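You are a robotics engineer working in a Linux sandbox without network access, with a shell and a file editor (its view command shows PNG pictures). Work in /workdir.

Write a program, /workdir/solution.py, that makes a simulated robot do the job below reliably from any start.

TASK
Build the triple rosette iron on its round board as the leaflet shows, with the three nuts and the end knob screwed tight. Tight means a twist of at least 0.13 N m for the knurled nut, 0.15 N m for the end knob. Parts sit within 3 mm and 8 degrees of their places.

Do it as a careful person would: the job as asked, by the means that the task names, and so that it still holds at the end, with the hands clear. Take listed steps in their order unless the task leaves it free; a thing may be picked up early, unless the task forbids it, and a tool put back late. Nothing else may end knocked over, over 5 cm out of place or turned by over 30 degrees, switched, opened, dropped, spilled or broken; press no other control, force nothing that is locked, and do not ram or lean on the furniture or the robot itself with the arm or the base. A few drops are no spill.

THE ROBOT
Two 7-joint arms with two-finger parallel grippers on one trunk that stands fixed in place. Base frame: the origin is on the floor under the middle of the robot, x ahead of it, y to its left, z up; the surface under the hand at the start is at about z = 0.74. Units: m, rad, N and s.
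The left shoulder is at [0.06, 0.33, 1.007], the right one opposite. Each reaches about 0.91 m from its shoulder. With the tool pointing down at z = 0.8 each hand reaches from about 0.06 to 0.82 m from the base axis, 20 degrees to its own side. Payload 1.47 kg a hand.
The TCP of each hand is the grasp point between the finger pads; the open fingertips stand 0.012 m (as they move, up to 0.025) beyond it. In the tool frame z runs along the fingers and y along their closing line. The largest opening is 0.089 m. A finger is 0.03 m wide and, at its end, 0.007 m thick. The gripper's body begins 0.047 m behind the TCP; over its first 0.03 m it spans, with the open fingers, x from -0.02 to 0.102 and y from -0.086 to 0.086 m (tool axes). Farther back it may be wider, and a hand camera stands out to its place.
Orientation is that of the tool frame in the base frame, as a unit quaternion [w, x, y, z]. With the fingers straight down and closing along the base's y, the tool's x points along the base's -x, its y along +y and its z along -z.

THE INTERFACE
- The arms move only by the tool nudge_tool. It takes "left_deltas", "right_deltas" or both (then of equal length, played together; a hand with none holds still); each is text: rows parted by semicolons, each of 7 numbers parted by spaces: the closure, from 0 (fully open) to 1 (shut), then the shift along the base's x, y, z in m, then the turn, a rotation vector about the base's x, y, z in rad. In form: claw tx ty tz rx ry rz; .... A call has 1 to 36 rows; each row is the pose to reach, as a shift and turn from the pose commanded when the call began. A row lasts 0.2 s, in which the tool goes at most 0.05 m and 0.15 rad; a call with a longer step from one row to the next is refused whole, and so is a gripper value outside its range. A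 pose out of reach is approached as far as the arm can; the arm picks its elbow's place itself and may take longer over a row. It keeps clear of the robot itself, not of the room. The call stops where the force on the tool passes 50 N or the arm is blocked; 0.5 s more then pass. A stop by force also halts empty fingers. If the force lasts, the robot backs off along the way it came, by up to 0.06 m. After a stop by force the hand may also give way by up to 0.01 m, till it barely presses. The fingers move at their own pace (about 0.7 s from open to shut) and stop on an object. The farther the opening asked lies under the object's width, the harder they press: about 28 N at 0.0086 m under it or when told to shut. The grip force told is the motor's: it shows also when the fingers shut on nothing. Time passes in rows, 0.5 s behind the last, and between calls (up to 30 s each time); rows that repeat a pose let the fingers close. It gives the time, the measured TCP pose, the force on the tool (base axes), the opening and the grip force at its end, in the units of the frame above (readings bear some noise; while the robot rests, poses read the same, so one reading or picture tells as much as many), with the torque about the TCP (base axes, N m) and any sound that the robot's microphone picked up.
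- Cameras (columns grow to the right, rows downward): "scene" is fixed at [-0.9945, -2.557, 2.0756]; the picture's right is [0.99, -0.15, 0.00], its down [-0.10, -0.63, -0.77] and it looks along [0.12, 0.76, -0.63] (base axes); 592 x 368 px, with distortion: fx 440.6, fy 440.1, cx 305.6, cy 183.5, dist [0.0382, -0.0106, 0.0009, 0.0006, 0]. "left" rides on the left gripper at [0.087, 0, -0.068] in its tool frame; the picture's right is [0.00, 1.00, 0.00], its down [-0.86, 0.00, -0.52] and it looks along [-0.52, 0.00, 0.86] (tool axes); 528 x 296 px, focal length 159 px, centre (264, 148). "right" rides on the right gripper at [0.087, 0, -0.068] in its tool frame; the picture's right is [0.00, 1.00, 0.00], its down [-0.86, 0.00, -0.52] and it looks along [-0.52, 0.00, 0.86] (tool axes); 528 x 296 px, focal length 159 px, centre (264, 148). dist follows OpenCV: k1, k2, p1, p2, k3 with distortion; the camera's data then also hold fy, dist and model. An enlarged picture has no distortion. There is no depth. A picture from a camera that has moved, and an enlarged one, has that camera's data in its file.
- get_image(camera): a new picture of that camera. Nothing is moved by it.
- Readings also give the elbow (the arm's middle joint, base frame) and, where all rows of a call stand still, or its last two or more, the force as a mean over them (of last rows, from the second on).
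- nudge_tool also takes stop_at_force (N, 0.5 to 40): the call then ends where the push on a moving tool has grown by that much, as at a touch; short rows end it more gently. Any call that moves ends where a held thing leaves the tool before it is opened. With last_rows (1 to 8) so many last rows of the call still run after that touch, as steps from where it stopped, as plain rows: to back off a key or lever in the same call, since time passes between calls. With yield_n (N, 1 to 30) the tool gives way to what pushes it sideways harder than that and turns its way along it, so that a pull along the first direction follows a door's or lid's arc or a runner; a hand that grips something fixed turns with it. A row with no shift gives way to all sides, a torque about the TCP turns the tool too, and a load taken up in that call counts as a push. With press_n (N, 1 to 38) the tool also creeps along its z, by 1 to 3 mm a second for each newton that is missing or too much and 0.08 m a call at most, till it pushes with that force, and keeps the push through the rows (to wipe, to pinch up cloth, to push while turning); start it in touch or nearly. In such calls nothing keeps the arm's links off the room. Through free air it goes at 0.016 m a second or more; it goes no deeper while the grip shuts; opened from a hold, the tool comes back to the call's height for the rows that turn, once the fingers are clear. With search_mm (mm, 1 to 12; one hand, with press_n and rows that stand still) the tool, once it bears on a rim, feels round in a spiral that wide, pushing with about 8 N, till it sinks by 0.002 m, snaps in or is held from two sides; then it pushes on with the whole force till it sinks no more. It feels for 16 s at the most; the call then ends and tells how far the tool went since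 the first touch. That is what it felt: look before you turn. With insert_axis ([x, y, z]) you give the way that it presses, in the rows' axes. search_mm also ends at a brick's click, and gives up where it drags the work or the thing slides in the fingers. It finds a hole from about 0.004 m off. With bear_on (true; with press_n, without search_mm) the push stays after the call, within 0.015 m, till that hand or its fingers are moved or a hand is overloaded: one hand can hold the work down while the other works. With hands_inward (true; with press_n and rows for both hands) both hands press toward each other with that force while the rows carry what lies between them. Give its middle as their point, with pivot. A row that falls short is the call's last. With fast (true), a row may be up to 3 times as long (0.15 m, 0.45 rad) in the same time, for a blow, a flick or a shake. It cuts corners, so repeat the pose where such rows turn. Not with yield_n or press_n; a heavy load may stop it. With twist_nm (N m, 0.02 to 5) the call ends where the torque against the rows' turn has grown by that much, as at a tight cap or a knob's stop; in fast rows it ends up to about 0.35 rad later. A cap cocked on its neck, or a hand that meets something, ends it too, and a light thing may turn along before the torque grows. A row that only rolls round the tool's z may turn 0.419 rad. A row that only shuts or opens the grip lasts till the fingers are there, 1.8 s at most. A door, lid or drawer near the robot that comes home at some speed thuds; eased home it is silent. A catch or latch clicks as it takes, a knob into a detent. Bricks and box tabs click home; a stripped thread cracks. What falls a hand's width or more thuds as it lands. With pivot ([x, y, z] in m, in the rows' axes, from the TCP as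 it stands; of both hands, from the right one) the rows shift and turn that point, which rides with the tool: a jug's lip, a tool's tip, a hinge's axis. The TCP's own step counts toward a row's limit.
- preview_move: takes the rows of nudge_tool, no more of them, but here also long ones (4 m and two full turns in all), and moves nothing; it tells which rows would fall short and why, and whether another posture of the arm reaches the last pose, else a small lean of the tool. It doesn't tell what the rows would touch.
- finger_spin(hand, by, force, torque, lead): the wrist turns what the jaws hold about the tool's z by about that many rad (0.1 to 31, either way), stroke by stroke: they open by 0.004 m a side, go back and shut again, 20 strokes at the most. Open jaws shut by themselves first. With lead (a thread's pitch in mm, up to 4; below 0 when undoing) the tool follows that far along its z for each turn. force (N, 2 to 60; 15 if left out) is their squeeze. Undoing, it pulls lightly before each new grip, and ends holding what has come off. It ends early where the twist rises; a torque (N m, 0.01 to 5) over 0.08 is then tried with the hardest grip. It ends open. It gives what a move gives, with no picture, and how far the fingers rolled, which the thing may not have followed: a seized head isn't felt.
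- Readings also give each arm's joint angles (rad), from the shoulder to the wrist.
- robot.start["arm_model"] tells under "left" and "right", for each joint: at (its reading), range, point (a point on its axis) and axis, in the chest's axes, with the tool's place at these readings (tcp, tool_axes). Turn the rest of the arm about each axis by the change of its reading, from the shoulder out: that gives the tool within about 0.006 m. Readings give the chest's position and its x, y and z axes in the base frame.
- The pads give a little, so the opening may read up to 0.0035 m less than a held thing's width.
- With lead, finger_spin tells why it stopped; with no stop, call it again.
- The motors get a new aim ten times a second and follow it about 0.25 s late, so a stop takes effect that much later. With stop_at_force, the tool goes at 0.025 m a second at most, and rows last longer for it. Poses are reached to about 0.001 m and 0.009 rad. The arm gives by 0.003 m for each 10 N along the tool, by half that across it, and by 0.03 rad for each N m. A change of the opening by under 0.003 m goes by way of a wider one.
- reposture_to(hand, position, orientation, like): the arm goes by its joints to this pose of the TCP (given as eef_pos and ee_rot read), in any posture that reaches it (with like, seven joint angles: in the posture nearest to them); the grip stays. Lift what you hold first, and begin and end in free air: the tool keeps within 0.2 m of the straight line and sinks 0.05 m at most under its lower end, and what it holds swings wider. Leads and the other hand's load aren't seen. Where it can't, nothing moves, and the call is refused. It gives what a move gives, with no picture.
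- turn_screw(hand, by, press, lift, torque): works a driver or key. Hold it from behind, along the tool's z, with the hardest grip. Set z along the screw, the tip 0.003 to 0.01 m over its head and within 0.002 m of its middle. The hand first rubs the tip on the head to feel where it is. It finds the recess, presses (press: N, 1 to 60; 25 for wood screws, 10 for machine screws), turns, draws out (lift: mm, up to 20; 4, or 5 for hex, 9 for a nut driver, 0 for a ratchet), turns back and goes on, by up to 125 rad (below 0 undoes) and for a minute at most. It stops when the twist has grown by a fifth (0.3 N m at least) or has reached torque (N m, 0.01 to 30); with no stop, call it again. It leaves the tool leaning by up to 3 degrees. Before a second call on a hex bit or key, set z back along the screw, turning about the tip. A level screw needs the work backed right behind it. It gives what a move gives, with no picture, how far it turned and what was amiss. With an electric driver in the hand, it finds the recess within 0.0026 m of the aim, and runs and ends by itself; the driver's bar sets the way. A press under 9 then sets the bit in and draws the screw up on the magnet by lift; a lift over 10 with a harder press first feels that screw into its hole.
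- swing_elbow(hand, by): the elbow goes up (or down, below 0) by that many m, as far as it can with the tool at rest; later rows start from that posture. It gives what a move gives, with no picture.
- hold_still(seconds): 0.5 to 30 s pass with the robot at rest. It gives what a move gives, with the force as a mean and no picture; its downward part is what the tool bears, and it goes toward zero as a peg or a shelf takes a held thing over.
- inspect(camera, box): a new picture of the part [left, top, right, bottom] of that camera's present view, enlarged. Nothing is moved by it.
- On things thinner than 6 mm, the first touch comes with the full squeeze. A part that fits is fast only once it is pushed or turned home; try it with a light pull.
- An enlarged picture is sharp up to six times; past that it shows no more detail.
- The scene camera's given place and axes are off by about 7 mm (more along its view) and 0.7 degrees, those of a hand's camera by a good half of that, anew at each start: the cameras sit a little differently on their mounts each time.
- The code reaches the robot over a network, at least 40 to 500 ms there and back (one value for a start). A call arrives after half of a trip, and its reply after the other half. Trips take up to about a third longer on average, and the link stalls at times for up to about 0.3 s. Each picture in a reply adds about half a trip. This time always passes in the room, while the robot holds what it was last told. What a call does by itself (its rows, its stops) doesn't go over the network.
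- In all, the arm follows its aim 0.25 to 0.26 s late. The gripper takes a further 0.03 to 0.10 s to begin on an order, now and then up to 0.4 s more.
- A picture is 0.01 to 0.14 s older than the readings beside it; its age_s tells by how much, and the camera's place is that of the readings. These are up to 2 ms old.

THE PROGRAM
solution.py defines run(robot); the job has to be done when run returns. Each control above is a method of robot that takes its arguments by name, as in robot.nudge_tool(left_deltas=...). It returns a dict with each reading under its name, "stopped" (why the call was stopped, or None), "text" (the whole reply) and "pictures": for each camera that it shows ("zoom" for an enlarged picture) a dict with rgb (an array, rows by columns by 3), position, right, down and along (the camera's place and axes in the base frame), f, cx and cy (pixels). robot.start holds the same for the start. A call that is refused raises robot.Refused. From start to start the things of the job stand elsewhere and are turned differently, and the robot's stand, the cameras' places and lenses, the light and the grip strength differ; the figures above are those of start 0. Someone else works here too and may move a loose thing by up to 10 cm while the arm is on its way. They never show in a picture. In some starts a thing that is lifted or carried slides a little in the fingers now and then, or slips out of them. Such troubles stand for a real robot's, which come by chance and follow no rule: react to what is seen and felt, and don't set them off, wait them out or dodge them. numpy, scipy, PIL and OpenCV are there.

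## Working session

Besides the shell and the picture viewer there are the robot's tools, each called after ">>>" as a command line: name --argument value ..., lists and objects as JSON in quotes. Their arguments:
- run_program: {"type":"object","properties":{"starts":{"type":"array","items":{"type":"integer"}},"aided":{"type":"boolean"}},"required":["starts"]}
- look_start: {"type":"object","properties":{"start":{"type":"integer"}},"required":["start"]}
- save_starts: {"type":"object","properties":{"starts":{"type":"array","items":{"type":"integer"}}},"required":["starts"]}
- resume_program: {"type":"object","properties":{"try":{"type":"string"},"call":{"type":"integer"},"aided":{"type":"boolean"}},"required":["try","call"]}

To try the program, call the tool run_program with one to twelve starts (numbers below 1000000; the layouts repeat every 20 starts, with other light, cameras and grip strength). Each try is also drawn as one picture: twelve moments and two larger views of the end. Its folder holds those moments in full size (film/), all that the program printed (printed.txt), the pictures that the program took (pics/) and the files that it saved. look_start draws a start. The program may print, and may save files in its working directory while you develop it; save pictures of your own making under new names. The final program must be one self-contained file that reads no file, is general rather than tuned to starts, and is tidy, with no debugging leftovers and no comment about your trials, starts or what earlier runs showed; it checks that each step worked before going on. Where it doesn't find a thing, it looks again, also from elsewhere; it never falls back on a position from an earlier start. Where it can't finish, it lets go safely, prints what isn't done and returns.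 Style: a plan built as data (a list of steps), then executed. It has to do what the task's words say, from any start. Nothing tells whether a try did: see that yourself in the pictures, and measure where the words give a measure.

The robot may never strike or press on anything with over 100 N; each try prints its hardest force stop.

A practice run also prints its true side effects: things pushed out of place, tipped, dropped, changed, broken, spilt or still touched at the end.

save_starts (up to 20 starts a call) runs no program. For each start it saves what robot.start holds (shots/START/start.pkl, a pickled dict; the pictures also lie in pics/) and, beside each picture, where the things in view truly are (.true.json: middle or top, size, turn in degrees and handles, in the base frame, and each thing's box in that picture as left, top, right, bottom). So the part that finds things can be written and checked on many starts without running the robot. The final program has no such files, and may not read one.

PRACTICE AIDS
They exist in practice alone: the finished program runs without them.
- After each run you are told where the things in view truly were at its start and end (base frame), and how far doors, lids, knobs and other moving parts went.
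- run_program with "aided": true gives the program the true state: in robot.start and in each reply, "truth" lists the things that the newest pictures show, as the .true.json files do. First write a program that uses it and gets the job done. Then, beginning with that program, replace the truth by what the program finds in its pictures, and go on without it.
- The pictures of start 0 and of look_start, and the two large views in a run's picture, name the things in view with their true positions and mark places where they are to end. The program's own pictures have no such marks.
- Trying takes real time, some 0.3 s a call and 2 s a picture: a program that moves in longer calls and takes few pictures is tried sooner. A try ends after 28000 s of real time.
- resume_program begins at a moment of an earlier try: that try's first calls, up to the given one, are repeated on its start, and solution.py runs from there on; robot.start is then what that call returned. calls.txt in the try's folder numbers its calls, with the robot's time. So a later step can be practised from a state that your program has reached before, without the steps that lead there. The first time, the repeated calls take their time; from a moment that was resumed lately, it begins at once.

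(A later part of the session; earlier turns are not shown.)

```bash
cd /workdir/dev; cat src/60_bench.py
```

```text
# ------------------------------------------------------------------ getting about and finding things

SURVEYS = [{"left": (0.05, 0.22, 0.39), "right": (-0.12, -0.29, -0.46, -0.62)},
           {"left": (-0.03, 0.14, 0.31), "right": (-0.04, -0.21, -0.38, -0.54)}]
# Yaw from the arm's direction, lean, distance, and how far the camera aims beside the board's middle.
CALIBRATION_VIEWS = [(1.8, 0.0, 0.2, 0.0), (1.9, 0.5, 0.19, 0.05), (3.1, 0.0, 0.17, -0.03),
                     (3.2, 0.5, 0.3, 0.0), (4.4, 0.4, 0.2, -0.06), (4.5, 0.0, 0.25, 0.06)]
# How a held part may have moved: it slides down, or else it was pushed along the fingers.
IN_FINGERS = [(1 * MM, 0.5 * MM, 8 * MM, 0.01, 0.03, 0.03), (9 * MM, 0.5 * MM, 9 * MM, 0.01, 0.18, 0.06)]
MARGIN = 0.022


def seen_from(point, yaw, lean, distance):
    """The tool's pose whose camera looks at the point from that distance."""
    pose = tool_pose((0, 0, 0), yaw, lean)
    return shifted(pose, *point - apply(pose @ NOMINAL_MOUNT, (0, 0, distance)))


class Bench:
    """The two hands and what they know of the table. One hand works while the other is parked."""

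    def __init__(self, robot):
        self.hands = [Hand(robot, side) for side in ("left", "right")]
        self.scene = Scene(table=0.74)
        self.board, self.overview = self.scene.board, []

    def lift_needed(self, hand, pose):
        return self.scene.lift_needed(hand.points_with_load(pose), MARGIN, [hand.held])

    def cleared(self, hand, pose):
        """The pose, raised clear of all things and drawn within reach."""
        for _ in range(2):
            pose = hand.drawn_in(shifted(pose, z=self.lift_needed(hand, pose)))
        return pose

    def route(self, hand, goal):
        """A path to the goal that rises as far as the things in between ask for."""
        line = [hand.unbent(pose) for pose in [hand.pose] + hand.line(hand.pose, goal, hand.yaw_change(goal), 0.03)]
        heights = ndimage.maximum_filter1d([self.cleared(hand, pose)[2, 3] for pose in line], 3)
        heights = np.minimum(np.maximum.accumulate(heights), np.maximum.accumulate(heights[::-1])[::-1])
        corners = [hand.pose] + [shifted(pose, z=height - pose[2, 3]) for pose, height in zip(line, heights)] + [goal]
        path = [hand.drawn_in(pose) for start, end in zip(corners, corners[1:]) for pose in hand.line(start, end, step=0.025)]
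        return thinned([hand.pose] + path, 0.025 if hand.held else 0.042)

    def unwind(self, hand):
        """Bring an arm that has wound itself up back to its usual posture, high up ahead of its shoulder."""
        if hand.wound_up():
            note("UNWIND", hand.side, hand.joints)
            ahead = tool_pose((*hand.shoulder[:2] + (0.42, 0), self.scene.table + 0.36), np.pi)
            hand.raise_elbow()
            with contextlib.suppress(Trouble):
                hand.go(self.route(hand, hand.unbent(shifted(hand.pose, *(ahead - hand.pose)[:3, 3]))))
            if hand.pose[2, 3] > self.scene.table + 0.28:
                hand.reposture(ahead)
            note("unwound", hand.pose[:3, 3], hand.joints)

    def park(self, hand):
        parked = tool_pose((0.28, 0.48 * hand.outward, 1.1), hand.outward * np.pi / 2)
        if apart(hand.pose, parked) > 0.05:
            self.unwind(hand)
            hand.go(self.route(hand, parked))

    def travel(self, hand, goal):
        """Go to the goal over all things; if it lies down among them, feel the way there."""
        for other in self.hands:
            if other is not hand:
                self.park(other)
        self.unwind(hand)
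        depth = self.lift_needed(hand, goal)
        above = shifted(goal, z=depth) if depth > 0.01 else goal
        hand.go(self.route(hand, hand.drawn_in(above)))
        if above is not goal:
            hand.go([hand.drawn_in(pose) for pose in hand.line(above, goal, step=0.02)], stop_at_force=8)

    def rise(self, hand, height):
        """Go straight up to this height over the table."""
        goal = shifted(hand.pose, z=max(0, self.scene.table + height - hand.pose[2, 3]))
        hand.go([hand.drawn_in(pose) for pose in hand.line(hand.pose, goal, step=0.025)])

    def scan(self, strips):
        """Views of the table, strip by strip."""
        for hand in self.hands:
            for y in strips[hand.side]:
                self.travel(hand, tool_pose((0.52, y + 0.05 * hand.outward, 1.07), hand.outward * np.pi / 2, 0.35))
                yield from [hand.look([(x, y + side, self.scene.table) for x in half for side in (-0.15, 0.15)])
                            for half in ((0.16, 0.68), (0.46, 0.98))]

    def survey(self):
        """Look over the table, and again from other places while parts are missing."""
        self.overview = []
        for hand in self.hands:
            self.rise(hand, 0.3)
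        for strips in SURVEYS:
            self.overview += self.scan(strips)
            self.scene.find_missing(self.overview)
            self.scene.map_clutter(self.overview)
            if not self.scene.missing():
                return
        raise Trouble("not found: " + ", ".join(part.shape.name for part in self.scene.missing()))

    def view_of(self, points, turn, lean, distance):
        """A view of these points, taken by the nearer arm from a side that is turned from its direction."""
        centre = points.mean(0)
        hand = min(self.hands, key=lambda hand: np.linalg.norm(hand.shoulder - centre))
        yaw = hand.azimuth(upright(*centre)) + turn
        self.travel(hand, self.cleared(hand, hand.unbent(seen_from(centre, yaw, lean, distance))))
        if not hand.held and hand.closure:
            hand.set_opening(FULL_OPENING, rest=3)
        return hand.look(points)

    def searches(self, part):
        """Views and the bounds that they cover: around a part's last place first, then all over the table."""
        table, last, bare = self.scene.table, part.last_place[:2], self.scene.bare
        around = part.shape.kind.box(upright(*last, table), 0.13)
        yield ([self.view_of(around, turn, 0.35, 0.34) for turn in (3.1, 2.0, 4.2)],
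               (*last - 0.2, table), (*last + 0.2, table + 0.2))
        for strips in SURVEYS:
            yield list(self.scan(strips)), (*bare.min(0) - 0.06, table), (*bare.max(0) + 0.06, table + 0.08)

    def find_again(self, part):
        """Search for a part, and see from close by how it stands or lies."""
        kind = part.shape.kind
        for hand in self.hands:
            self.rise(hand, 0.22)
        for views, low, high in self.searches(part):
            for centre in self.scene.traces(views, kind, low, high):
                if not self.scene.identify(part, views, centre, 0.7):
                    continue
                box = part.shape.box(part.pose, 0.018)
                centre = apply(part.pose, part.shape.points.mean(0))
                try:
                    close = [self.view_of(box, turn, 0.15, 0.16 + kind.radius) for turn in (2.1, 3.1, 4.1)]
                finally:
                    part.pose = None
                if self.scene.identify(part, close, centre, 0.85):
                    note("found again", close[0].index, kind.name, part.shape.tilt or tilt_of(part.pose), part.pose[:3, 3])
                    return self.scene.forget_clutter(part)
        raise GaveUp(f"the {kind.name} is nowhere to be found")

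    def calibrate(self):
        """Find the cameras' mounts, the board and the table's height together, from views of the board's outlines."""
        board, matches = self.board, []
        for hand in self.hands[::-1]:
            for turn, lean, distance, beside in CALIBRATION_VIEWS:
                yaw = hand.azimuth(board.pose) + turn
                aim = board.pose[:3, 3] + (*beside * direction(yaw + 1), BOARD_TOP)
                self.travel(hand, self.cleared(hand, seen_from(aim, yaw, lean, distance)))
                view = hand.look(BOARD.box(board.pose, -0.01))
                pose, quality = track([view], BOARD, board.pose, (0.012, 0.012, 0.012, 0.01, 0.01, 0.06))
                note("calibration view", view.index, quality)
                if quality > 0.6:
                    points, pixels, normals, weights = match_edges(view, edges_at(BOARD.rows, pose), 1.5)
                    matches.append((view, apply(inverse(pose), points), pixels, normals, weights))
        if any(sum(match[0].hand is hand for match in matches) < 4 for hand in self.hands):
            raise Moved(board)
        start = board.pose

        def misfit(values):
            for hand, change in zip(self.hands, values[4:].reshape(2, 6)):
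                hand.mount = NOMINAL_MOUNT @ make_pose(change[:3], change[3:])
            board.pose = start @ upright(*values[:4])
            return np.concatenate([((view.project(apply(board.pose, points)) - pixels) * normals).sum(1)
                                   for view, points, pixels, normals, _ in matches])

        values, weights = np.zeros(16), np.concatenate([match[4] for match in matches])
        spread = np.array([0.02, 0.02, 0.003, 0.1] + [0.005, 0.005, 0.01, 0.01, 0.01, 0.01] * 2)
        for tolerance in (30, 3, 1):
            values = solve(misfit, values, spread, 0.05 * weights, tolerance)
        error = np.sqrt(np.average(np.minimum(misfit(values) ** 2, 9), weights=weights))
        note("calibration", len(matches), error, 1000 * values, board.pose[:3, 3], yaw_of(board.pose))
        if error > 1:
            misfit(np.zeros(16))
            raise Moved(board)
        self.scene.table = board.pose[2, 3]
        for part in self.scene.parts[1:]:
            guess = shifted(part.pose, z=self.scene.table - part.pose[2, 3])
            part.pose, _ = track([part.seen_in], part.shape, guess, (0.012, 0.012, 0, 0, 0, 0.05))
        self.scene.map_clutter(self.overview)

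    def measure(self, hand, part, spread):
        """Measure a loose part where it should stand."""
        view = hand.look(part.shape.box(part.pose, 0.004 + spread))
        pose, quality = track([view], part.shape, part.pose, (spread, spread, 0, 0, 0, spread / part.shape.radius / 2))
        note("measure", view.index, part.shape.name, quality, pose[:3, 3], yaw_of(pose), 1000 * apart(pose, part.pose))
        if quality < 0.75 * part.shape.least_quality:
            raise Moved(part)
        part.pose = pose

    def measure_board(self, hand):
        """Measure the board by its free outlines and by the moulds and the stem on it."""
        rows = [edges_at(part.shape.rows, part.seat) for part in self.scene.fitted() if part.shape.period]
        shape = replace(BOARD, rows=np.vstack(rows + MARKS[len(rows):]))
        view = hand.look(shape.box(self.board.pose, -0.005))
        for spread in (3 * MM, 12 * MM):
            pose, quality = track([view], shape, self.board.pose, (spread, spread, 0, 0, 0, 13 * spread))
            note("board", view.index, quality, pose[:3, 3], yaw_of(pose), 1000 * (pose - self.board.pose)[:2, 3])
            if quality > 0.3:
                return self.scene.set_board(pose)
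        raise Trouble("the board is not to be made out") if self.scene.fitted() else Moved(self.board)

    def measure_held(self, hand):
        """Measure the part in the fingers, in case it has slid."""
        shape, guess = hand.held.shape, hand.pose @ hand.inside
        view = hand.look(shape.box(guess, 0.008))
        pads = upright(*apply(hand.pose, (0, 0, 0.015)), yaw_of(hand.pose))
        fits = [track([view], shape, guess, spread, pads, firmness=3) for spread in IN_FINGERS]
        pose, quality = fits[fits[1][1] > fits[0][1] + 0.1]
        note("held", view.index, fits[0][1], fits[1][1], 1000 * (inverse(hand.pose) @ pose - hand.inside)[:3, 3], rotvec_between(hand.inside, inverse(hand.pose) @ pose))
        if quality > 0.35:
            hand.inside = inverse(hand.pose) @ pose

    def measure_fitted(self, hand, part, above=0.0):
        """How a part lies off its seat, or off a place that far above it, in the seat's frame; None if it is not there."""
        seat = shifted(self.board.pose @ part.seat, z=above)
        view = hand.look(part.shape.box(seat, 0.006))
        pose, quality = track([view], part.shape, seat, (2 * MM, 2 * MM, 4 * MM, 0, 0, 0.006 / part.shape.radius))
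        offset = inverse(seat) @ pose
        note("fitted", view.index, part.shape.name, quality, 1000 * offset[:3, 3], np.degrees(yaw_of(offset)))
        return offset if quality > 0.28 else None
```

```bash
cd /workdir/dev; cat src/70_job.py
```

```text
# ------------------------------------------------------------------ the job

# `seat` is a part's pose on the board, `entry` the height at which it meets the pegs, studs or rod.
Place = namedtuple("Place", "shape seat entry")
# `pose` is the tool's in the part's frame, `sweep` the poses through which it tips the part from there,
# and `play` how much wider than the part the fingers come.
Grip = namedtuple("Grip", "cost width pose sweep play", defaults=[(), 0.02])
Way = namedtuple("Way", "cost hand grip")
YAWS = np.arange(24) * TURN / 24
LEANS = (0.0, 0.3, 0.55, -0.3, -0.5, 0.85)
LEAN_RANGE = (-0.8, 1.3)
CROSSING = 0.85  # how far an arm turns toward the other side to set a part down
HOVER = 0.04
PAD = 0.015  # half a finger's width
ATTEMPTS = 9


def standing_grip(shape, yaw, lean):
    """The grip of a part from above; leaning, the fingertips take a low one near their lower corner."""
    aside = 0.01 * lean * (shape.hold < 0.01)
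    height = max(shape.hold + 0.006 * abs(np.tan(lean)), 0.0035 + (PAD - abs(aside)) * abs(np.sin(lean)))
    return tool_pose((0, 0, height), yaw, lean) @ upright(aside, 0, -fingertip(shape.width))


def carrying_grips(shape, cramped):
    """Grips that keep a part as it stands or lies; in a cramped place also narrow ones, and ones off its centre."""
    lying = shape.tilt and shape.period
    sides = [(shape.width, upright(yaw=yaw)) for yaw in ((0, np.pi) if lying else YAWS)]
    if shape.tilt == np.pi / 2 and shape.kind.height < 0.03:
        middle = shape.kind.height / 2 - np.mean(shape.barrel)
        sides += [(shape.kind.height, upright(middle, yaw=yaw)) for yaw in (-np.pi / 2, np.pi / 2)]
    for width, side in sides:
        grips = [Grip(6 * abs(lean) + 3 * (not 0 <= lean < 0.6), width, side @ standing_grip(shape, 0, lean))
                 for lean in LEANS]
        grips += [Grip(4, width, side @ standing_grip(shape, 0, 0) @ upright(aside)) for aside in (-0.009, 0.009) * cramped]
        yield from grips
        yield from [grip._replace(cost=grip.cost + 2, play=0.009) for grip in grips * cramped]


def tipping_grips(shape, tilt):
    """Grips from which the hand's lean tips a fallen part to that tilt."""
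    stages = [shape.tilted(stage, shape.spin) for stage in np.linspace(shape.tilt, tilt, 5)]
    before, after = stages[0].waist, stages[-1].waist
    aside = np.linspace(-0.008, 0.008, 17)
    for yaw, change in ((0, tilt - shape.tilt), (np.pi, shape.tilt - tilt)):
        for lean in np.linspace(LEAN_RANGE[0] - min(change, 0), LEAN_RANGE[1] - max(change, 0), 9):
            depths = [(height - PAD * abs(np.sin(angle)) + aside * np.sin(angle)) / np.cos(angle)
                      for height, angle in ((before - 0.002, lean), (after + 0.002, lean + change))]
            depth = np.minimum(*depths).clip(max=0.01) - 0.01 * np.abs(aside)
            grip = tool_pose((0, 0, before), yaw, lean) @ upright(aside[depth.argmax()], 0, depth.max() - fingertip(shape.width))
            bite = depth.max() + np.ptp(shape.barrel) / 2 * abs(grip[:3, 2] @ shape.rest[:3, 2])
            for turn in ([0] if shape.period else YAWS) if bite > 0.003 else []:
                poses = [upright(yaw=turn) @ stage.rest @ inverse(shape.rest) @ grip for stage in stages]
                yield Grip(500 * max(0, 0.006 - bite) + 2 * abs(lean) + 4 * tilt, shape.width, poses[0], poses[1:])


def over(part, grip, gap):
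    """The tool's pose over a grip, with the fingertips that far above the part."""
    tips = apply(grip.pose, (0, 0, fingertip(grip.width)))[2]
    return part.pose @ shifted(grip.pose, z=part.shape.height - tips + gap)


class Job(Bench):
    """Carries out the steps, and tries again after a mishap."""

    def __init__(self, robot):
        super().__init__(robot)
        self.mishaps = []

    # -- choosing how to take and to place a part

    def room(self, hand, pose, opening, without):
        points = hand.points(pose, opening)
        return self.scene.clearance(points, without) if points[:, 2].min() > self.scene.table - MM else 0

    def strain(self, hand, pose):
        """How awkward a pose is: a turned or straight wrist, a stretched arm, or an attitude that has led to a mishap."""
        repeats = sum(other is hand and np.linalg.norm(rotvec_between(old, pose)) < 0.4 for other, old in self.mishaps)
        posture = hand.posture(pose)
        return abs(hand.roll_at(pose)) + 20 * max(0, 0.05 - posture.spare) + 4 * max(0, 0.5 - posture.bend) + 3 * repeats

    def placing(self, hand, part, inside, place):
        """The best way for a hand to put a part, held like this, in its place: (cost, seat), or None."""
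        shape, board = part.shape, self.board.pose
        if shape.thread and tilt_of(inside) > 0.25:
            return None
        turns = np.arange(0, TURN - 0.01, shape.period) if shape.period else YAWS
        passed, span, spare_roll = [part, self.board], shape.stroke, 0.6
        if shape is NUT:
            toward_rod = yaw_of(place.seat) - yaw_of(place.seat @ inverse(inside))
            turns = toward_rod + np.array([NUT_WINDOW[1], -NUT_WINDOW[0]])
            passed, spare_roll = passed + self.scene.fitted(), 0.04
        best = None
        for turn in turns:
            seat = turned(place.seat, turn)
            tool = board @ seat @ inverse(inside)
            poses = [turned(tool, -angle) for angle in np.unique(np.linspace(0, span, 4))]
            above = shifted(tool, z=place.entry - seat[2, 3] + 0.025)
            if all(hand.reaches(pose, spare_roll) for pose in poses + [above]):
                cost = self.strain(hand, turned(above, -span / 2))
                if best is None or cost < best[0]:
                    room = min(self.room(hand, pose, shape.width + 0.012, passed) for pose in poses)
                    cost += 150 * max(0, 0.02 - room)
                    if room > 0.001 and (best is None or cost < best[0]):
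                        best = cost, seat
        return best

    def best_way(self, part, grips, place=None):
        """The best hand and grip, if a place is given one that serves to put the part there; None if there is none."""
        options = []
        for hand, grip in itertools.product(self.hands, grips):
            poses = [part.pose @ pose for pose in (grip.pose, *grip.sweep)]
            if all(hand.reaches(pose) for pose in poses + [over(part, grip, HOVER)]):
                crossing = max(0, -hand.outward * part.pose[1, 3])
                options.append((grip.cost + max(self.strain(hand, pose) for pose in poses) + 3 * crossing, hand, grip, poses))
        best = Way(np.inf, None, None)
        for cost, hand, grip, poses in sorted(options, key=lambda option: option[0]):
            if cost >= best.cost:
                break
            room = min(self.room(hand, pose, grip.width + grip.play, [part])
                       for pose in poses[::2] + [over(part, grip, 0.012)])
            cost += 200 * max(0, 0.02 - room)
            if room > 0.003 and cost < best.cost:
                placing = self.placing(hand, part, inverse(grip.pose), place) if place else (0, None)
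                if placing and cost + placing[0] < best.cost:
                    best = Way(cost + placing[0], hand, grip)
        return best if best.hand else None

    def taking(self, part, place=None):
        """The best way to take a part and carry it."""
        return self.best_way(part, carrying_grips(part.shape, cramped=not place), place)

    def tipping(self, part):
        """The best way to tip a fallen part toward upright where it lies, if that is on the open table."""
        shape = part.shape
        footprint = apply(upright(*part.pose[:2, 3], self.scene.table), rings((shape.radius, 0)))
        if self.scene.clearance(footprint, [part]) < 0.003:
            return None
        tilts = [tilt for tilt in shape.releases if 0.1 < shape.tilt - tilt < 1.9]
        return self.best_way(part, [grip for tilt in tilts for grip in tipping_grips(shape, tilt)])

    def spots_for(self, hand, way_on):
        """Free poses on the table for the held part, from which `way_on(part)` finds a way: (cost, pose)."""
        part = hand.held
        spots = [upright(*spot, self.scene.table) for spot in self.scene.free_spots(part)]
        spots = [spot for spot in spots if hand.outward * hand.azimuth(spot) > -CROSSING]
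        for spot in spots[2 * len(self.mishaps):][:100]:
            for turn in (2.3, 3.9, 1.6, 4.7, np.pi):
                part.pose = turned(spot, hand.azimuth(spot) + turn - yaw_of(inverse(hand.inside)))
                tool = part.pose @ inverse(hand.inside)
                if (all(hand.reaches(shifted(tool, z=z)) for z in (0, 0.06))
                        and self.room(hand, tool, hand.width + 0.012, [part]) > MARGIN):
                    if way := way_on(part):
                        yield way.cost + self.strain(hand, tool), part.pose
                    if not part.shape.tilt:
                        break

    # -- handling

    def pick(self, part, hand, grip):
        note("grasp", part.shape.name, hand.side, yaw_of(part.pose @ grip.pose), round(np.arcsin(grip.pose[2, 0]), 2), grip.width)
        self.travel(hand, over(part, grip, HOVER))
        hand.set_opening(grip.width + grip.play)
        self.measure(hand, part, 0.012)
        hand.move(over(part, grip, 0.012))
        self.measure(hand, part, 0.003)
        hand.settle(over(part, grip, 0.012))
        goal = part.pose @ grip.pose
        if hand.feel(goal, 5):
            raise Trouble(f"the fingers met something beside the {part.shape.name}")
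        hand.set_opening(max(0, grip.width - 0.009), rest=4)
        note("grip", hand.opening, hand.reply[hand.side + "_grip_force"], 1000 * (hand.pose - goal)[:3, 3])
        hand.width = grip.width
        try:
            if not hand.grips():
                raise Moved(part)
            self.measure(hand, part, 0.003)
        except (Moved, Trouble):
            hand.set_opening(grip.width + grip.play)
            raise
        hand.held, hand.inside = part, inverse(hand.pose) @ part.pose

    def set_aside(self, hand, way_on):
        """Put the held part down on a free spot of the table, from which there is a way on."""
        part, spots = hand.held, list(itertools.islice(self.spots_for(hand, way_on), 5))
        if not spots:
            raise Trouble(f"there is no free spot for the {part.shape.name}")
        part.pose = pose = min(spots, key=lambda spot: spot[0])[1]
        note("set aside", part.shape.name, pose[:3, 3])
        self.travel(hand, shifted(pose @ inverse(hand.inside), z=0.025))
        hand.lower(0.03, 4)
        if (hand.pose @ hand.inside - pose)[2, 3] > 0.009:
            raise Trouble(f"the {part.shape.name} does not reach the table")
        hand.release()

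    def tip_up(self, part):
        """Tip a fallen part toward upright; where there is no room for that, first move it to where there is."""
        if not any(hand.held for hand in self.hands):
            way = self.tipping(part) or self.taking(part)
            if not way:
                raise Trouble(f"no hand can take the fallen {part.shape.name}")
            _, hand, grip = way
            self.pick(part, hand, grip)
            if grip.sweep:
                note("tip", round(np.arcsin(grip.sweep[-1][2, 0]), 2))
                lifted = shifted(hand.pose @ inverse(grip.pose), z=0.008)
                corners = [hand.pose] + [lifted @ pose for pose in (grip.pose, *grip.sweep)]
                with contextlib.suppress(Trouble):
                    hand.go([pose for start, end in zip(corners, corners[1:]) for pose in hand.line(start, end)])
                hand.lower(0.012, 4)
                hand.release()
        for hand in self.hands:
            if hand.held:
                self.set_aside(hand, self.tipping)
        part.lose()

    def restore(self):
        """Find what has moved, and stand up what has fallen over."""
        if self.board.lost:
            self.survey()
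        for part in self.scene.parts[1:]:
            for _ in range(6):
                if part.lost:
                    self.find_again(part)
                if not part.shape.tilt:
                    break
                self.tip_up(part)
            else:
                raise GaveUp(f"the {part.shape.name} does not stay upright")

    def loose(self, shape):
        return [part for part in self.scene.parts if part.shape is shape and part.seat is None]

    def fell_into(self, place):
        """Whether a part that slipped from the fingers was found in its place; it counts as fitted then."""
        shape = place.shape
        for part in self.loose(shape):
            offset = inverse(self.board.pose @ place.seat) @ part.pose
            skew = wrap(yaw_of(offset), shape.period) if shape.period else 0
            if (not any(hand.held for hand in self.hands) and tilt_of(offset) < 0.1 and abs(skew) < 0.08
                    and np.hypot(*offset[:2, 3]) < 0.002 and offset[2, 3] < shape.thread + 0.002):
                part.seat = turned(place.seat, yaw_of(offset) - skew)
                part.pose = self.board.pose @ part.seat
                return True
        return False

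    def fetch(self, place):
        """Get the part for a place into a hand that can put it there, if need be by way of the table."""
        for _ in range(3):
            if not any(hand.held for hand in self.hands):
                for aim in (place, None):
                    ways = [(*way, part) for part in self.loose(place.shape) if (way := self.taking(part, aim))]
                    if ways:
                        break
                else:
                    raise Trouble(f"no hand can take the {place.shape.name}")
                _, hand, grip, part = min(ways, key=lambda way: way[0])
                self.pick(part, hand, grip)
            hand = next(hand for hand in self.hands if hand.held)
            if self.placing(hand, hand.held, hand.inside, place):
                return hand
            self.set_aside(hand, lambda part: self.taking(part, place))
        raise Trouble(f"no hand can put the {place.shape.name} in its place")

    def come_over(self, hand, part, inside, place):
        """Bring the hand over a place, and choose the part's seat there, where the wrist's true roll is known."""
        for there in (False, True):
            placing = self.placing(hand, part, inside, place)
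            if not placing:
                raise Trouble(f"the {hand.side} hand cannot work at the {part.shape.name}'s place")
            if there:
                return placing[1]
            tool = shifted(self.board.pose @ placing[1] @ inverse(inside), z=place.entry - place.seat[2, 3] + 0.024)
            self.travel(hand, self.cleared(hand, hand.eased(turned(tool, -part.shape.stroke / 2))))

    def confirm(self, hand, part):
        """Look at a part that was let go, if need be from other sides, and make sure that it sits on its seat."""
        for turn in (None, 3.1, 2.1, 4.1):
            if turn is None:
                hand.move(shifted(hand.pose, z=0.02))
            else:
                side = seen_from(part.pose[:3, 3], hand.azimuth(part.pose) + turn, 0.3, 0.2)
                self.travel(hand, self.cleared(hand, side))
                self.measure_board(hand)
            offset = self.measure_fitted(hand, part)
            if offset is not None and np.abs(offset[:3, 3]).max() < 0.0035 and abs(yaw_of(offset)) < 0.135:
                return True
        return False

    # -- the steps

    def fit(self, place):
        """Bring a part over its place and lower it until it rests; a threaded part stays in the fingers."""
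        if self.fell_into(place):
            return
        hand = self.fetch(place)
        part, depth = hand.held, place.entry - place.seat[2, 3]
        seat = self.come_over(hand, part, hand.inside, place)

        def tool_at(gap):
            return shifted(self.board.pose @ seat @ inverse(hand.inside), z=depth + gap)

        def shortfall():
            return (hand.pose @ hand.inside - self.board.pose @ seat)[2, 3] - part.shape.thread

        self.travel(hand, turned(tool_at(0.024), -part.shape.stroke / 2))
        self.measure_board(hand)
        self.measure_held(hand)
        hand.settle(tool_at(0.003))
        hand.lower(depth + 0.008, 6)
        note("insert", 1000 * (hand.pose @ hand.inside - self.board.pose @ seat)[:3, 3], hand.force)
        if shortfall() > 0.0015:
            self.measure_held(hand)
        if (short := shortfall()) > 0.0028:
            hand.move(tool_at(0.01))
            raise Trouble(f"the {part.shape.name} stops {short / MM:.0f} mm too high")
        part.seat, part.pose = seat, self.board.pose @ seat
        if not part.shape.thread:
            hand.release()
            if not self.confirm(hand, part):
                part.seat = None
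                raise Moved(part)

    def strokes_for(self, part, place):
        """The strokes that turn a part on its thread; a hand that is not there yet is brought there."""
        shape = part.shape

        def home(seat, inside):
            return shifted(self.board.pose @ seat @ standing_grip(shape, yaw_of(inverse(inside)), 0), z=MM)

        for hand in self.hands:
            if hand.held:
                return Strokes(hand, home(part.seat, hand.inside), shape)
        inside = inverse(standing_grip(shape, 0, 0))
        ways = [(*way, hand) for hand in self.hands if (way := self.placing(hand, part, inside, place))]
        if not ways:
            raise Trouble(f"no hand can turn the {shape.name}")
        hand = min(ways, key=lambda way: way[0])[2]
        seat = self.come_over(hand, part, inside, place)
        self.travel(hand, shifted(turned(home(seat, inside), -shape.stroke / 2), z=0.04))
        hand.set_opening(shape.width + 0.009)
        self.measure_board(hand)
        hand.settle(shifted(home(seat, inside), z=0.025))
        if hand.lower(0.025, 6):
            raise Trouble(f"the fingers met something beside the {shape.name}")
        return Strokes(hand, home(seat, inside), shape)

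    def skew(self, hand, mould):
        """How far a mould is turned from its outline."""
        offset = self.measure_fitted(hand, mould) if mould else None
        return 0.0 if offset is None else yaw_of(offset) - 0.02

    def screw(self, place):
        """Run a nut or the knob down and tighten it. A nut drags its mould round, so that is set straight first."""
        shape, fitted = place.shape, self.scene.fitted()
        there = [part for part in fitted if apart(part.seat, place.seat) < MM]
        if not any(part.shape is shape for part in there):
            self.fit(place)
            return self.screw(place)
        part = next(part for part in there if part.shape is shape)
        mould = next((part for part in there if part.shape in MOULDS), None)
        strokes = self.strokes_for(part, place)
        hand, snug = strokes.hand, False
        if hand.held:
            strokes.catch_thread()
            if self.measure_fitted(hand, part, shape.thread) is None:
                part.seat = None
                raise Moved(part)
            strokes.run_down(TURN * (shape.thread / PITCH - 1.2) - strokes.span)
        for _ in range(90):
            skew = self.skew(hand, mould)
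            if snug and abs(skew) < 0.08:
                break
            if snug:
                strokes.turn_lightly(-strokes.span)
                snug = False
            elif abs(skew) > 0.05:
                strokes.turn_lightly(skew - 0.02)
            else:
                snug = strokes.turn_bearing(0.11, 0.007, 0.11)
        else:
            raise Trouble(f"the {shape.name}'s thread does not come to an end")
        if not any(strokes.turn_bearing(shape.torque + extra, 0.004, strokes.span / 16)
                   for extra in (0.08, 0.08, 0.06, 0.045, 0.03)):
            raise Trouble(f"the {shape.name} does not get tight")
        hand.move(turned(strokes.home, -strokes.span / 2))
        if not (self.confirm(hand, part) and (not mould or self.confirm(hand, mould))):
            raise Trouble(f"the {shape.name} does not sit as it should")

    def carry_out(self, step):
        """Do a step. After a mishap, look for what has moved and go about it in another way."""
        self.mishaps = []
        for _ in range(ATTEMPTS):
            try:
                self.restore()
                return step.action(self, *step.arguments)
            except (Moved, Trouble) as mishap:
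                print(f"{step.name}: {mishap}")
                self.mishaps += [(hand, hand.pose) for hand in self.hands]
                if isinstance(mishap, Moved):
                    mishap.part.lose()
        raise GaveUp("it went wrong too often")

    def leave(self):
        """Stand down what is still held, and take both hands clear of the work."""
        for hand in self.hands:
            with contextlib.suppress(Moved, Trouble):
                if hand.held and hand.held.seat is None:
                    self.set_aside(hand, self.taking)
            with contextlib.suppress(Moved, Trouble):
                if hand.held:
                    hand.lower(hand.pose[2, 3] - self.scene.table, 4)
                    hand.release()
                self.park(hand)


# ------------------------------------------------------------------ the plan

Step = namedtuple("Step", "name action arguments", defaults=[()])
STUD_TOP = BOARD_TOP + STUD_HEIGHT
STEM_BASE = BOARD_TOP + HUB_HEIGHT
ROD_TOP = STEM_BASE + STEM_HEIGHT
GUARD_BASE = STEM_BASE + COLLAR_HEIGHT
GRIP_BASE = GUARD_BASE + GUARD.height


def make_plan():
    """The leaflet's steps, in its order."""
    plan = [Step("find the parts", Job.survey), Step("calibrate the hand cameras on the board", Job.calibrate)]
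    for shape, seat in zip(MOULDS, SEATS):
        plan.append(Step(f"set the {shape.name} in its outline", Job.fit, [Place(shape, seat, PEG_TOP)]))
    plan.append(Step("set the stem over the three studs", Job.fit, [Place(STEM, upright(z=STEM_BASE), STUD_TOP)]))
    for shape, seat in zip(MOULDS, SEATS):
        place = Place(NUT, shifted(seat, z=HUB_HEIGHT + ARM_THICKNESS), STUD_TOP)
        plan.append(Step(f"screw a nut tight on the {shape.name}'s stud", Job.screw, [place]))
    return plan + [
        Step("slide the heat guard down the rod", Job.fit, [Place(GUARD, upright(z=GUARD_BASE), ROD_TOP)]),
        Step("slide the wooden grip down the rod", Job.fit, [Place(GRIP, upright(z=GRIP_BASE), ROD_TOP)]),
        Step("screw the end knob tight on the rod", Job.screw, [Place(KNOB, upright(z=GRIP_BASE + GRIP.height), ROD_TOP)]),
    ]


def run(robot):
    job, plan = Job(robot), make_plan()
    try:
        while plan:
            job.carry_out(plan[0])
            print("done:", plan.pop(0).name)
    except GaveUp as reason:
        print(f"stopping, as {reason}; not done: " + "; ".join(step.name for step in plan))
    finally:
        job.leave()
```

```bash
cd /workdir/dev; cat mock.py; echo ------; cat build.py; echo ------; cat m1.py; echo -----; cat m5.py; echo -----; cat cases.py; echo ----; cat rec.py; echo ---; cat util.py
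```

```text
"""kinematic dry run of the planner on saved surveys"""
from util import *
import pickle,sys,time,types
LOG=[]
S.note=lambda *a: LOG.append(a); S._truth_of=lambda h:''; S.print=lambda *a: LOG.append(('PRINT',)+a)
class MHand(Hand):
    def __init__(s,robot,side): super().__init__(robot,side); s.joints=list(s.joints); s.t=0
    def send(s,rows,**o):
        base=s.pose.copy(); prev=base
        assert 0<len(rows)<=36
        for r in rows:
            p=make_pose(rotvec=r[1])@base; p[:3,3]=base[:3,3]+r[0]
            d=np.linalg.norm(p[:3,3]-prev[:3,3]); a=np.linalg.norm(rotvec_between(prev,p))
            assert d<=0.048 and (a<=0.1499 or (d<1e-6 and a<0.419)),(d,a)
            s.joints[6]+=s.roll_sign*(wrap(yaw_of(p)-yaw_of(prev))-wrap(s.azimuth(p)-s.azimuth(prev)))
            s.job.stat['roll']=max(s.job.stat['roll'],abs(s.joints[6])); s.job.stat['reach']=min(s.job.stat['reach'],s.posture(p).spare); s.job.stat['bend']=min(s.job.stat['bend'],s.posture(p).bend)
            if s.job.travelling and (d>1e-5 or a>1e-5):
                for m in (prev*.5+p*.5,p):
                    c=s.job.scene.clearance(s.points(m,s.opening),[s.held])
                    if c<min(s.job.allow-0.001,0.012) and c<s.job.stat['clear'][0]: s.job.stat['clear']=(round(c,4),round(s.job.allow,4),s.job.stepname[:30],m[:3,3].round(3))
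            prev=p; s.t+=0.2
        s.pose=p; s.t+=0.7
        c=rows[-1][2] if len(rows[-1])>2 else s.closure
        s.opening=(1-c)*FULL_OPENING
        for part in s.job.scene.known():
            if part is s.held or part is s.job.target: s.opening=max(s.opening,s.job.w)
        s.reply={'stopped':'twist' if o.get('twist_nm',0.13)!=0.13 else None,'text':'',s.side+'_torque':[0,0,0],s.side+'_grip_force':0}
        return s.reply
    def wound_up(s): return False
    def raise_elbow(s): pass
    def lower(s,depth,force):
        if s.held: depth-=0.005+(s.held.shape.thread if force==6 else 0)
        return super().lower(depth,force)
S.Hand=MHand
class MJob(Job):
    travelling=False; target=None
    def route(s,hand,goal):
        s.allow=min(s.scene.clearance(hand.points(p,hand.opening),[hand.held]) for p in (hand.pose,goal)); s.travelling=True
        return super().route(hand,goal)
    def travel(s,hand,goal): super().travel(hand,goal); s.travelling=False
    def pick(s,part,hand,grip): s.target=part; s.w=grip.width; super().pick(part,hand,grip); s.target=None
    def measure(s,*a): pass
    def measure_board(s,*a): pass
    def measure_held(s,*a): pass
    def measure_fitted(s,*a): return np.eye(4)
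def load(run):
    d=pickle.load(open(sorted(glob.glob(run+'/state_*_cal.pkl'))[0],'rb'))
    job=MJob(types.SimpleNamespace(start=pickle.load(open(run+'/start_small.pkl','rb'))))
    sc=job.scene; sc.table, sc.clutter, sc.bare = d['table'], d['clutter'], d['bare']
    for part,(n,p,f) in zip(sc.parts,d['parts']): part.pose=p
    for h,(m,c,k,ins,pose,op,j) in zip(job.hands,d['hands']): h.pose,h.opening,h.joints,h.job=pose,op,list(j),job
    job.stat=dict(roll=0,reach=1,bend=9,clear=(1,)); return job
def perturb(job,rng,k):
    sc=job.scene
    for part in rng.choice(sc.parts[1:],k,replace=False):
        for _ in range(200):
            p=turned(shifted(part.pose,*rng.uniform(0.03,0.1)*direction(rng.uniform(0,7))),rng.uniform(-3,3))
            room=sc.columns(p[None,:3,3],[part])[0].min(initial=1)-part.shape.radius
            if room>0.015 and cdist(p[None,:2,3],sc.bare).min()<0.02: part.pose=p; break
if __name__=='__main__':
    k=int(sys.argv[1]); seed=int(sys.argv[2]); runs=sorted(glob.glob('../runs/02[23]_*'))
    for i in map(int,sys.argv[3:]):
        job=load(runs[i]); LOG.clear(); t=time.time(); perturb(job,np.random.default_rng(seed*100+i),k); res='ok'
        try:
            for step in make_plan()[2:]: job.stepname=step.name; job.carry_out(step)
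            job.leave()
        except GaveUp as e: res='FAIL '+step.name+' '+str([l[1] for l in LOG if l[0]=='PRINT'][-1:])
        g=' '.join((l[1][:3]+l[2][0]+('' if not l[4] else str(l[4])[1:])) if l[0]=='grasp' else '>' for l in LOG if l[0] in('grasp','set aside'))
        print(i,res,g,'| roll %.2f reach %.3f bend %.2f'%(job.stat['roll'],job.stat['reach'],job.stat['bend']),job.stat['clear'] if job.stat['clear'][0]<1 else '','cpu %.0f'%(time.time()-t),sum(l[0]=='PRINT' for l in LOG) or '',flush=True)
------
"""build.py main.py [state.pkl] -> solution.py (dev)"""
import sys,glob,base64,pickle
src=''.join(open(f).read() for f in sorted(glob.glob('/workdir/dev/src/*.py'))).replace('    print("done:", plan','    note("done:", plan').replace('print(f"{step.name}: ','note("TROUBLE", f"{step.name}: ')+open('/workdir/dev/rec.py').read()
if len(sys.argv)>2:
    st=pickle.load(open('/workdir/shots/4/start.pkl','rb'))
    src+='\n_STATE=_pickle.loads(_b64.b64decode(%r))\n'%base64.b64encode(open(sys.argv[2],'rb').read())
    run=sys.argv[2].rsplit('/',1)[0]
    src+='_START=_pickle.loads(_b64.b64decode(%r))\n'%base64.b64encode(open(run+'/start_small.pkl','rb').read())
    print('resume at call',pickle.load(open(sys.argv[2],'rb'))['call'])
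else: src+='\n_STATE=None\n'
src+='''
def _begin(robot):
    robot = _Counting(robot)
    if _STATE:
        robot.start = {**_START, **{k: v for k, v in robot.start.items() if k != 'pictures'}}
    small = {k: v for k, v in robot.start.items() if k not in ('truth',)}
    small['pictures'] = {c: {k: v for k, v in p.items() if k != 'rgb'} for c, p in small['pictures'].items()}
    _pickle.dump(small, open('start_small.pkl', 'wb'))
    job = Job(robot)
    if _STATE:
        _load(job, _STATE)
        for h, d in zip(job.hands, _STATE['hands']): h.pose, h.opening, h.joints = d[4:]
    return robot, job
'''
src+=open(sys.argv[1]).read()
open('/workdir/solution.py','w').write(src); compile(src,'s','exec')
------

def run(robot):
    robot, job = _begin(robot)
    plan = make_plan()[_STATE['next'] if _STATE else 0:]
    try:
        while plan:
            job.carry_out(plan[0])
            note("done:", plan.pop(0).name)
            _dump(job, f'next{12 - len(plan)}', 12 - len(plan))
    except GaveUp as trouble:
        print(f"stopping, as {trouble}; not done: " + "; ".join(step.name for step in plan))
    finally:
        job.leave()
    if len(job.scene.fitted()) > 3 and job.board.pose is not None:
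        hand = min(job.hands, key=lambda h: apart(upright(*h.shoulder), job.board.pose))
        job.travel(hand, job.cleared(hand, seen_from(job.board.pose[:3, 3] + (0, 0, 0.08), hand.azimuth(job.board.pose) + 3.14, 0.3, 0.3)))
        hand.look(BOARD.box(job.board.pose, 0.03))
-----

_TN = {'nut': 'knurl', 'end knob': 'end k'}
def _slip(job, place, rng):
    hand = job.fetch(place)
    part = hand.held
    seat = job.placing(hand, part, hand.inside, place)[1]
    tool = shifted(job.board.pose @ seat @ inverse(hand.inside), z=place.entry - place.seat[2, 3] + 0.024)
    goal = job.cleared(hand, hand.eased(turned(tool, -part.shape.stroke / 2)))
    path = job.route(hand, goal)
    near = [i for i, p in enumerate(path) if i > 1 and apart(p @ hand.inside, job.board.pose) < 0.125]
    cut = int(rng.choice(near))
    path = path + [path[-1]] * 3
    if cut > 4: hand.follow(path[:cut - 3], rest=0); path = path[cut - 3:]; cut = 3
    aim = hand.pose; hand.held = None; opened = 1 - (hand.width + 0.008) / FULL_OPENING
    hand.send([(p[:3, 3] - aim[:3, 3], rotvec_between(aim, p), opened if i >= cut else hand.closure) for i, p in enumerate(path[:cut + 3])])
    hand.closure = opened
    part.pose = path[cut] @ hand.inside
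    note('DROP', part.shape.name, part.pose[:3, 3], 'board', (inverse(job.board.pose) @ part.pose)[:3, 3])
    part.lose()
    return part
def _record(job, part, taken):
    for hand in job.hands: job.rise(hand, 0.24)
    around = part.shape.box(upright(*part.last_place[:2], job.scene.table), 0.13)
    wide = [job.view_of(around, turn, 0.35, 0.34) for turn in (3.1, 2.0, 4.2)]
    name = _TN.get(part.shape.name, part.shape.name[:5])
    ts = [t for t in _CALLS[2] if t['name'][:5] == name and not any(np.hypot(*(np.array(t['centre'][:2]) - p[:2])) < 0.008 for p in taken + [q.pose[:3, 3] for q in job.scene.known() if q.shape is part.shape])]
    if not ts: note('GONE', part.shape.name); job.scene.parts.remove(part); return
    t = ts[0]; c = np.array(t['centre'])
    if part.shape is NUT: taken.append(c)
    part.pose = upright(*c[:2], max(job.scene.table, c[2] - part.shape.height / 2))
    close = [job.view_of(part.shape.box(part.pose, 0.02), turn, 0.15, 0.16 + part.shape.radius) for turn in (2.1, 3.1, 4.1)] if c[2] > 0.7 else []
    note('CASE', part.shape.name, [v.index for v in wide + close], 'tilt', t['tilt'], 'r z', round(np.hypot(*(c[:2] - job.board.pose[:2, 3])), 3), round(c[2] - job.scene.table, 3), c)
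    _dump(job, 'case')
    with open('cases.pkl', 'ab') as f: _pickle.dump(dict(name=part.shape.name, views=[v.index for v in wide + close], truth=t, state=f'state_{_CALLS[0]:04d}_case.pkl', last=part.last_place, index=_ALL.index(part)), f)
    job.scene.clutter = np.vstack([job.scene.clutter, [(*c[:2], 0.01, t['foot_top_z'][1])]])
    part.pose = part.last_place = None
def _dump(job, tag, nxt=0, dump=_dump):
    parts, job.scene.parts = job.scene.parts, _ALL
    dump(job, tag, nxt); job.scene.parts = parts
def run(robot):
    global _ALL
    robot, job = _begin(robot)
    _ALL = list(job.scene.parts)
    plan = make_plan()
    for step in plan[:2]: job.carry_out(step)
    rng = np.random.default_rng(int(abs(job.board.pose[0, 3]) * 1e7))
    mode = _MODES[int(rng.integers(len(_MODES)))]
    note('MODE', mode)
    for step in plan[2:2 + mode]: job.carry_out(step)
    taken = []
    for step in plan[2 + mode:6 if mode < 3 else 12]:
        try:
            part = _slip(job, step.arguments[0], rng)
            _record(job, part, taken)
            if part in job.scene.parts: job.scene.parts.remove(part)
        except Moved as e: note('TROUBLE', e); job.scene.parts.remove(e.part)
        except (Trouble, TypeError) as e:
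            note('TROUBLE', e); job.leave()
    job.leave()
_MODES = [0, 0, 1, 1, 2, 3, 4, 4]
-----
from util import *
def cases(pattern):
    out=[]
    for run in sorted(glob.glob('/workdir/runs/'+pattern)):
        if not os.path.exists(run+'/cases.pkl'): continue
        with open(run+'/cases.pkl','rb') as f:
            while True:
                try: c=pickle.load(f)
                except EOFError: break
                c['run']=run; out.append(c)
    return out
_R={}
def cviews(c):
    if c['run'] not in _R: _R.clear(); _R[c['run']]=records(c['run'])
    return [mkview(_R[c['run']][i]) for i in c['views']]
def cscene(c):
    d=pickle.load(open(c['run']+'/'+c['state'],'rb'))
    sc=Scene(d['table']); sc.clutter,sc.bare=d['clutter'],d['bare']
    for part,(n,p,f) in zip(sc.parts,d['parts']): part.pose,part.seat=p,f
    part=sc.parts[c['index']]; part.pose=None; part.last_place=c['last']
    return sc,part
if __name__=='__main__':
    C=cases(sys.argv[1])[int(sys.argv[2]):int(sys.argv[3])]; ims=[]
    for k,c in enumerate(C):
        V=cviews(c)
        if len(V)<6: continue
        im=V[4].rgb[...,::-1][:,100:428].copy()
        cv2.putText(im,f"{k+int(sys.argv[2])} {c['run'][-3:]} {c['name']} t{c['truth']['tilt']} z{c['truth']['centre'][2]}",(3,14),0,.5,(255,0,255),2); ims.append(im)
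    tile(ims,5)
----

# ---- dev recorder
import pickle as _pickle, base64 as _b64, time as _time
np.set_printoptions(suppress=True, linewidth=200, precision=4)
_VIEWS = []
_CALLS = [0, 0.0, None]
_LOG = open('log.txt', 'a')
def note(*a):
    print(f'[{_CALLS[0]} {_CALLS[1]:.0f}s]', *(round(float(x), 4) if isinstance(x, (float, np.floating)) else x for x in a), file=_LOG, flush=True)
_view_init = View.__init__
def _recording_init(self, picture, hand):
    _view_init(self, picture, hand)
    self.index = len(_VIEWS)
    _VIEWS.append(0)
    with open('views.pkl', 'ab') as f:
        _pickle.dump(dict(picture={k: picture[k] for k in ('rgb', 'f', 'cx', 'cy')}, side=hand.side, pose=hand.pose, opening=hand.opening, mount=hand.mount, t=hand.reply['t'], truth=_CALLS[2], inside=hand.inside, held=hand.held and hand.held.shape.name), f)
View.__init__ = _recording_init
class _Counting:
    def __init__(self, robot): self._r = robot; self.start = robot.start; self.Refused = robot.Refused
    def __getattr__(self, name):
        def call(**k):
            _CALLS[0] += 1
            r = getattr(self._r, name)(**k)
            _CALLS[1] = r.get('t') or _CALLS[1]; _CALLS[2] = r.get('truth')
            with open('texts.txt', 'a') as f: print(f'#{_CALLS[0]} {name}', {a: (b if len(str(b)) < 90 else '..' + b[-70:]) for a, b in k.items()}, '\n', r['text'], file=f)
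            return r
        return call
def _dump(job, tag, nxt=0):
    sc = job.scene
    d = dict(call=_CALLS[0], next=nxt, table=sc.table, clutter=sc.clutter, bare=sc.bare, parts=[(p.shape.name, p.pose, p.seat) for p in sc.parts],
             hands=[(h.mount, h.closure, h.held and sc.parts.index(h.held), h.inside, h.pose, h.opening, h.joints) for h in job.hands])
    _pickle.dump(d, open(f'state_{_CALLS[0]:04d}_{tag}.pkl', 'wb'))
def _load(job, d):
    sc = job.scene; sc.table, sc.clutter, sc.bare = d['table'], d['clutter'], d['bare']
    for part, (n, p, f) in zip(sc.parts, d['parts']): part.pose, part.seat = p, f
    for h, (m, c, k, ins, *_) in zip(job.hands, d['hands']):
        h.mount, h.closure, h.held, h.inside = m, c, (None if k is None else sc.parts[k]), ins
    _CALLS[0] = d['call']
def _truth_of(hand):
    if 'truth' not in hand.reply: return ''
    return [(t['yaw'], t['centre'][2]) for t in hand.robot.get_image(camera=hand.side)['truth'] if t['name'][:5] in ('knurl', 'end k') and np.hypot(*(t['centre'][:2] - hand.pose[:2, 3])) < 0.01]
_print = print
def print(*a, **k):
    _print(*a, **k)
    if 'file' not in k: note('PRINT', *a)
---
import sys,pickle,types,json,glob,os
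sys.path.insert(0,'/workdir/dev')
import numpy as np
np.set_printoptions(suppress=True,linewidth=170,precision=3)
S=types.ModuleType('S'); sys.modules['S']=S; exec(compile(''.join(open(f).read() for f in sorted(glob.glob('/workdir/dev/src/*.py'))),'src','exec'),S.__dict__)
globals().update({k:v for k,v in S.__dict__.items() if not k.startswith('__')})
def mkview(d,mount=None):
    h=types.SimpleNamespace(pose=d['pose'],opening=d['opening'],mount=d['mount'] if mount is None else mount,side=d['side']); v=View(d['picture'],h); v.t=d.get('t'); return v
def records(run):
    out=[]
    with open(f'{run}/views.pkl','rb') as f:
        while True:
            try: out.append(pickle.load(f))
            except EOFError: return out
def views(run): return [mkview(d) for d in records(run)]
def truth(start):
    T={}
    for c in('scene','right','left'):
        for t in json.load(open(f'/workdir/shots/{start%20}/pics/000_{c}.true.json'))['things']: T[(t['name'],tuple(t['centre']))]=t
    return list(T.values())
NAMES={'rosette board':BOARD,'heart batter mould':HEART,'flower batter mould':FLOWER,'clover batter mould':CLOVER,'three-armed stem':STEM,'knurled nut':NUT,'heat guard':GUARD,'wooden grip':GRIP,'end knob':KNOB}
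def draw(v,items,text='',k=1):
    im=cv2.resize(v.rgb[...,::-1],None,fx=k,fy=k,interpolation=cv2.INTER_CUBIC).copy()
    for shape,pose in items:
        px=v.project(apply(pose,shape.edges(v,pose)[:,:3])); ok=v.shows(px[None])[0]
        for p,o in zip(px,ok): cv2.circle(im,(int(p[0]*k*16-8),int(p[1]*k*16-8)),14,(0,0,255) if o else (255,0,0),-1,cv2.LINE_AA,4)
    cv2.putText(im,text,(3,14),0,.45,(0,255,255),1); return im
def tile(ims,cols=3,out='/workdir/dev/t.png',k=1):
    ims=[cv2.resize(i,None,fx=k,fy=k,interpolation=cv2.INTER_AREA) for i in ims]
    while len(ims)%cols: ims.append(ims[0]*0)
    cv2.imwrite(out,np.vstack([np.hstack(ims[i:i+cols]) for i in range(0,len(ims),cols)]))
```

```bash
cd /workdir/dev; cp -r src src_bak7; (timeout 560 python mock.py 0 0 0 1 2 3 4 5 6 7 8 9 > a0.txt 2>&1 &); timeout 560 python mock.py 0 0 10 11 12 13 14 15 16 17 18 19 > a1.txt 2>&1; sleep 20; cat a0.txt a1.txt
```

```text
0 ok heal flol clol ster nutl nutr nutl hear.55 wool endr | roll 2.54 reach 0.026 bend 0.32 (np.float64(0.0115), np.float64(0.022), 'screw a nut tight on the clove', array([ 0.554, -0.031,  0.854])) cpu 24 
1 ok hear.3 flor clol.3 ster.3 nutl nutr nutr hear.55 woor endr | roll 2.57 reach 0.010 bend 0.42 (np.float64(0.0115), np.float64(0.022), 'screw a nut tight on the clove', array([ 0.669, -0.165,  0.854])) cpu 17 
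2 ok heal flol clol ster nutr nutl nutr hear.55 woor endr | roll 2.15 reach 0.062 bend 0.31 (np.float64(0.0115), np.float64(0.022), 'screw a nut tight on the clove', array([ 0.518, -0.068,  0.854])) cpu 34 
3 ok heal flol clol.3 ster nutl nutr nutl heal.55 woor endr.3 > endl | roll 2.27 reach 0.018 bend 0.39 (np.float64(0.0115), np.float64(0.022), 'screw a nut tight on the clove', array([0.619, 0.029, 0.854])) cpu 49 
4 ok heal flol clol ster nutr nutl nutr hear.55 wool endr | roll 2.45 reach 0.009 bend 0.31 (np.float64(0.0115), np.float64(0.022), 'screw a nut tight on the clove', array([0.512, 0.061, 0.854])) cpu 13 
5 ok hear flol clor ster nutr nutl nutr hear.55 woor endr | roll 2.21 reach 0.009 bend 0.40 (np.float64(0.0115), np.float64(0.022), 'screw a nut tight on the clove', array([ 0.563, -0.154,  0.854])) cpu 27 
6 ok heal flol clol ster nutl nutl nutr hear.55 wool endr | roll 2.59 reach 0.020 bend 0.38 (np.float64(0.0115), np.float64(0.022), 'screw a nut tight on the clove', array([ 0.578, -0.01 ,  0.854])) cpu 23 
7 ok heal flol clol ster nutl nutr nutl hear0.5 woor endl.3 > endl | roll 2.08 reach 0.070 bend 0.39 (np.float64(0.0115), np.float64(0.022), 'screw a nut tight on the clove', array([ 0.496, -0.037,  0.854])) cpu 64 
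8 ok hear flol clol.3 ster nutr nutl nutr heal.55 woor endr | roll 2.18 reach 0.012 bend 0.34 (np.float64(0.0115), np.float64(0.022), 'screw a nut tight on the clove', array([ 0.578, -0.152,  0.854])) cpu 22 
9 ok heal flol.3 clol ster nutr nutl nutr hear.55 woor endr | roll 2.26 reach 0.009 bend 0.32 (np.float64(0.0115), np.float64(0.022), 'screw a nut tight on the clove', array([ 0.554, -0.016,  0.854])) cpu 17 
10 ok heal flol clol.55 ster nutr nutl nutr hear.55 woor endr | roll 2.21 reach 0.016 bend 0.31 (np.float64(0.0115), np.float64(0.022), 'screw a nut tight on the clove', array([ 0.593, -0.089,  0.854])) cpu 29 
11 ok heal flol clol ster nutl nutr nutr hear.55 woor endr0.5 > endr | roll 2.08 reach 0.092 bend 0.39 (np.float64(0.0115), np.float64(0.022), 'screw a nut tight on the clove', array([ 0.478, -0.073,  0.855])) cpu 63 
12 ok heal flol clol ster nutr nutl nutr hear.55 woor endl.3 > endr | roll 2.09 reach 0.019 bend 0.32 (np.float64(0.0115), np.float64(0.022), 'screw a nut tight on the clove', array([0.484, 0.022, 0.854])) cpu 48 
13 ok heal flol clor ster nutl nutl nutr hear.55 woor endr | roll 2.14 reach 0.054 bend 0.32 (np.float64(0.0115), np.float64(0.022), 'screw a nut tight on the clove', array([ 0.498, -0.118,  0.854])) cpu 33 
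14 ok heal flol clol ster nutl nutl nutr hear.55 woor endl.3 > endl | roll 2.13 reach 0.062 bend 0.34 (np.float64(0.0115), np.float64(0.022), 'screw a nut tight on the clove', array([ 0.51 , -0.078,  0.854])) cpu 63 
15 ok heal flol clol ster nutl nutl nutr hear.55 woor endl.3 > endl | roll 2.15 reach 0.038 bend 0.32 (np.float64(0.0115), np.float64(0.022), 'screw a nut tight on the clove', array([ 0.454, -0.14 ,  0.854])) cpu 54 
16 ok heal flol clol ster nutl nutl nutl.3 > nutr heal.55 woor endr | roll 2.13 reach 0.021 bend 0.30 (np.float64(0.0115), np.float64(0.022), 'screw a nut tight on the clove', array([ 0.472, -0.176,  0.854])) cpu 22 
17 ok heal flol clol ster nutl nutl nutl heal.55 woor endr | roll 2.18 reach 0.020 bend 0.32 (np.float64(0.0115), np.float64(0.022), 'screw a nut tight on the clove', array([ 0.527, -0.125,  0.854])) cpu 16 
18 ok heal flol clor ster nutr nutl nutr hear.55 woor endr | roll 2.20 reach 0.010 bend 0.35 (np.float64(0.0115), np.float64(0.022), 'screw a nut tight on the clove', array([ 0.568, -0.024,  0.854])) cpu 20 
19 ok heal flor.3 clol.3 ster nutr nutr nutl hear.55 woor endr | roll 2.24 reach 0.015 bend 0.36 (np.float64(0.0115), np.float64(0.022), 'screw a nut tight on the clove', array([ 0.574, -0.012,  0.854])) cpu 17 
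```

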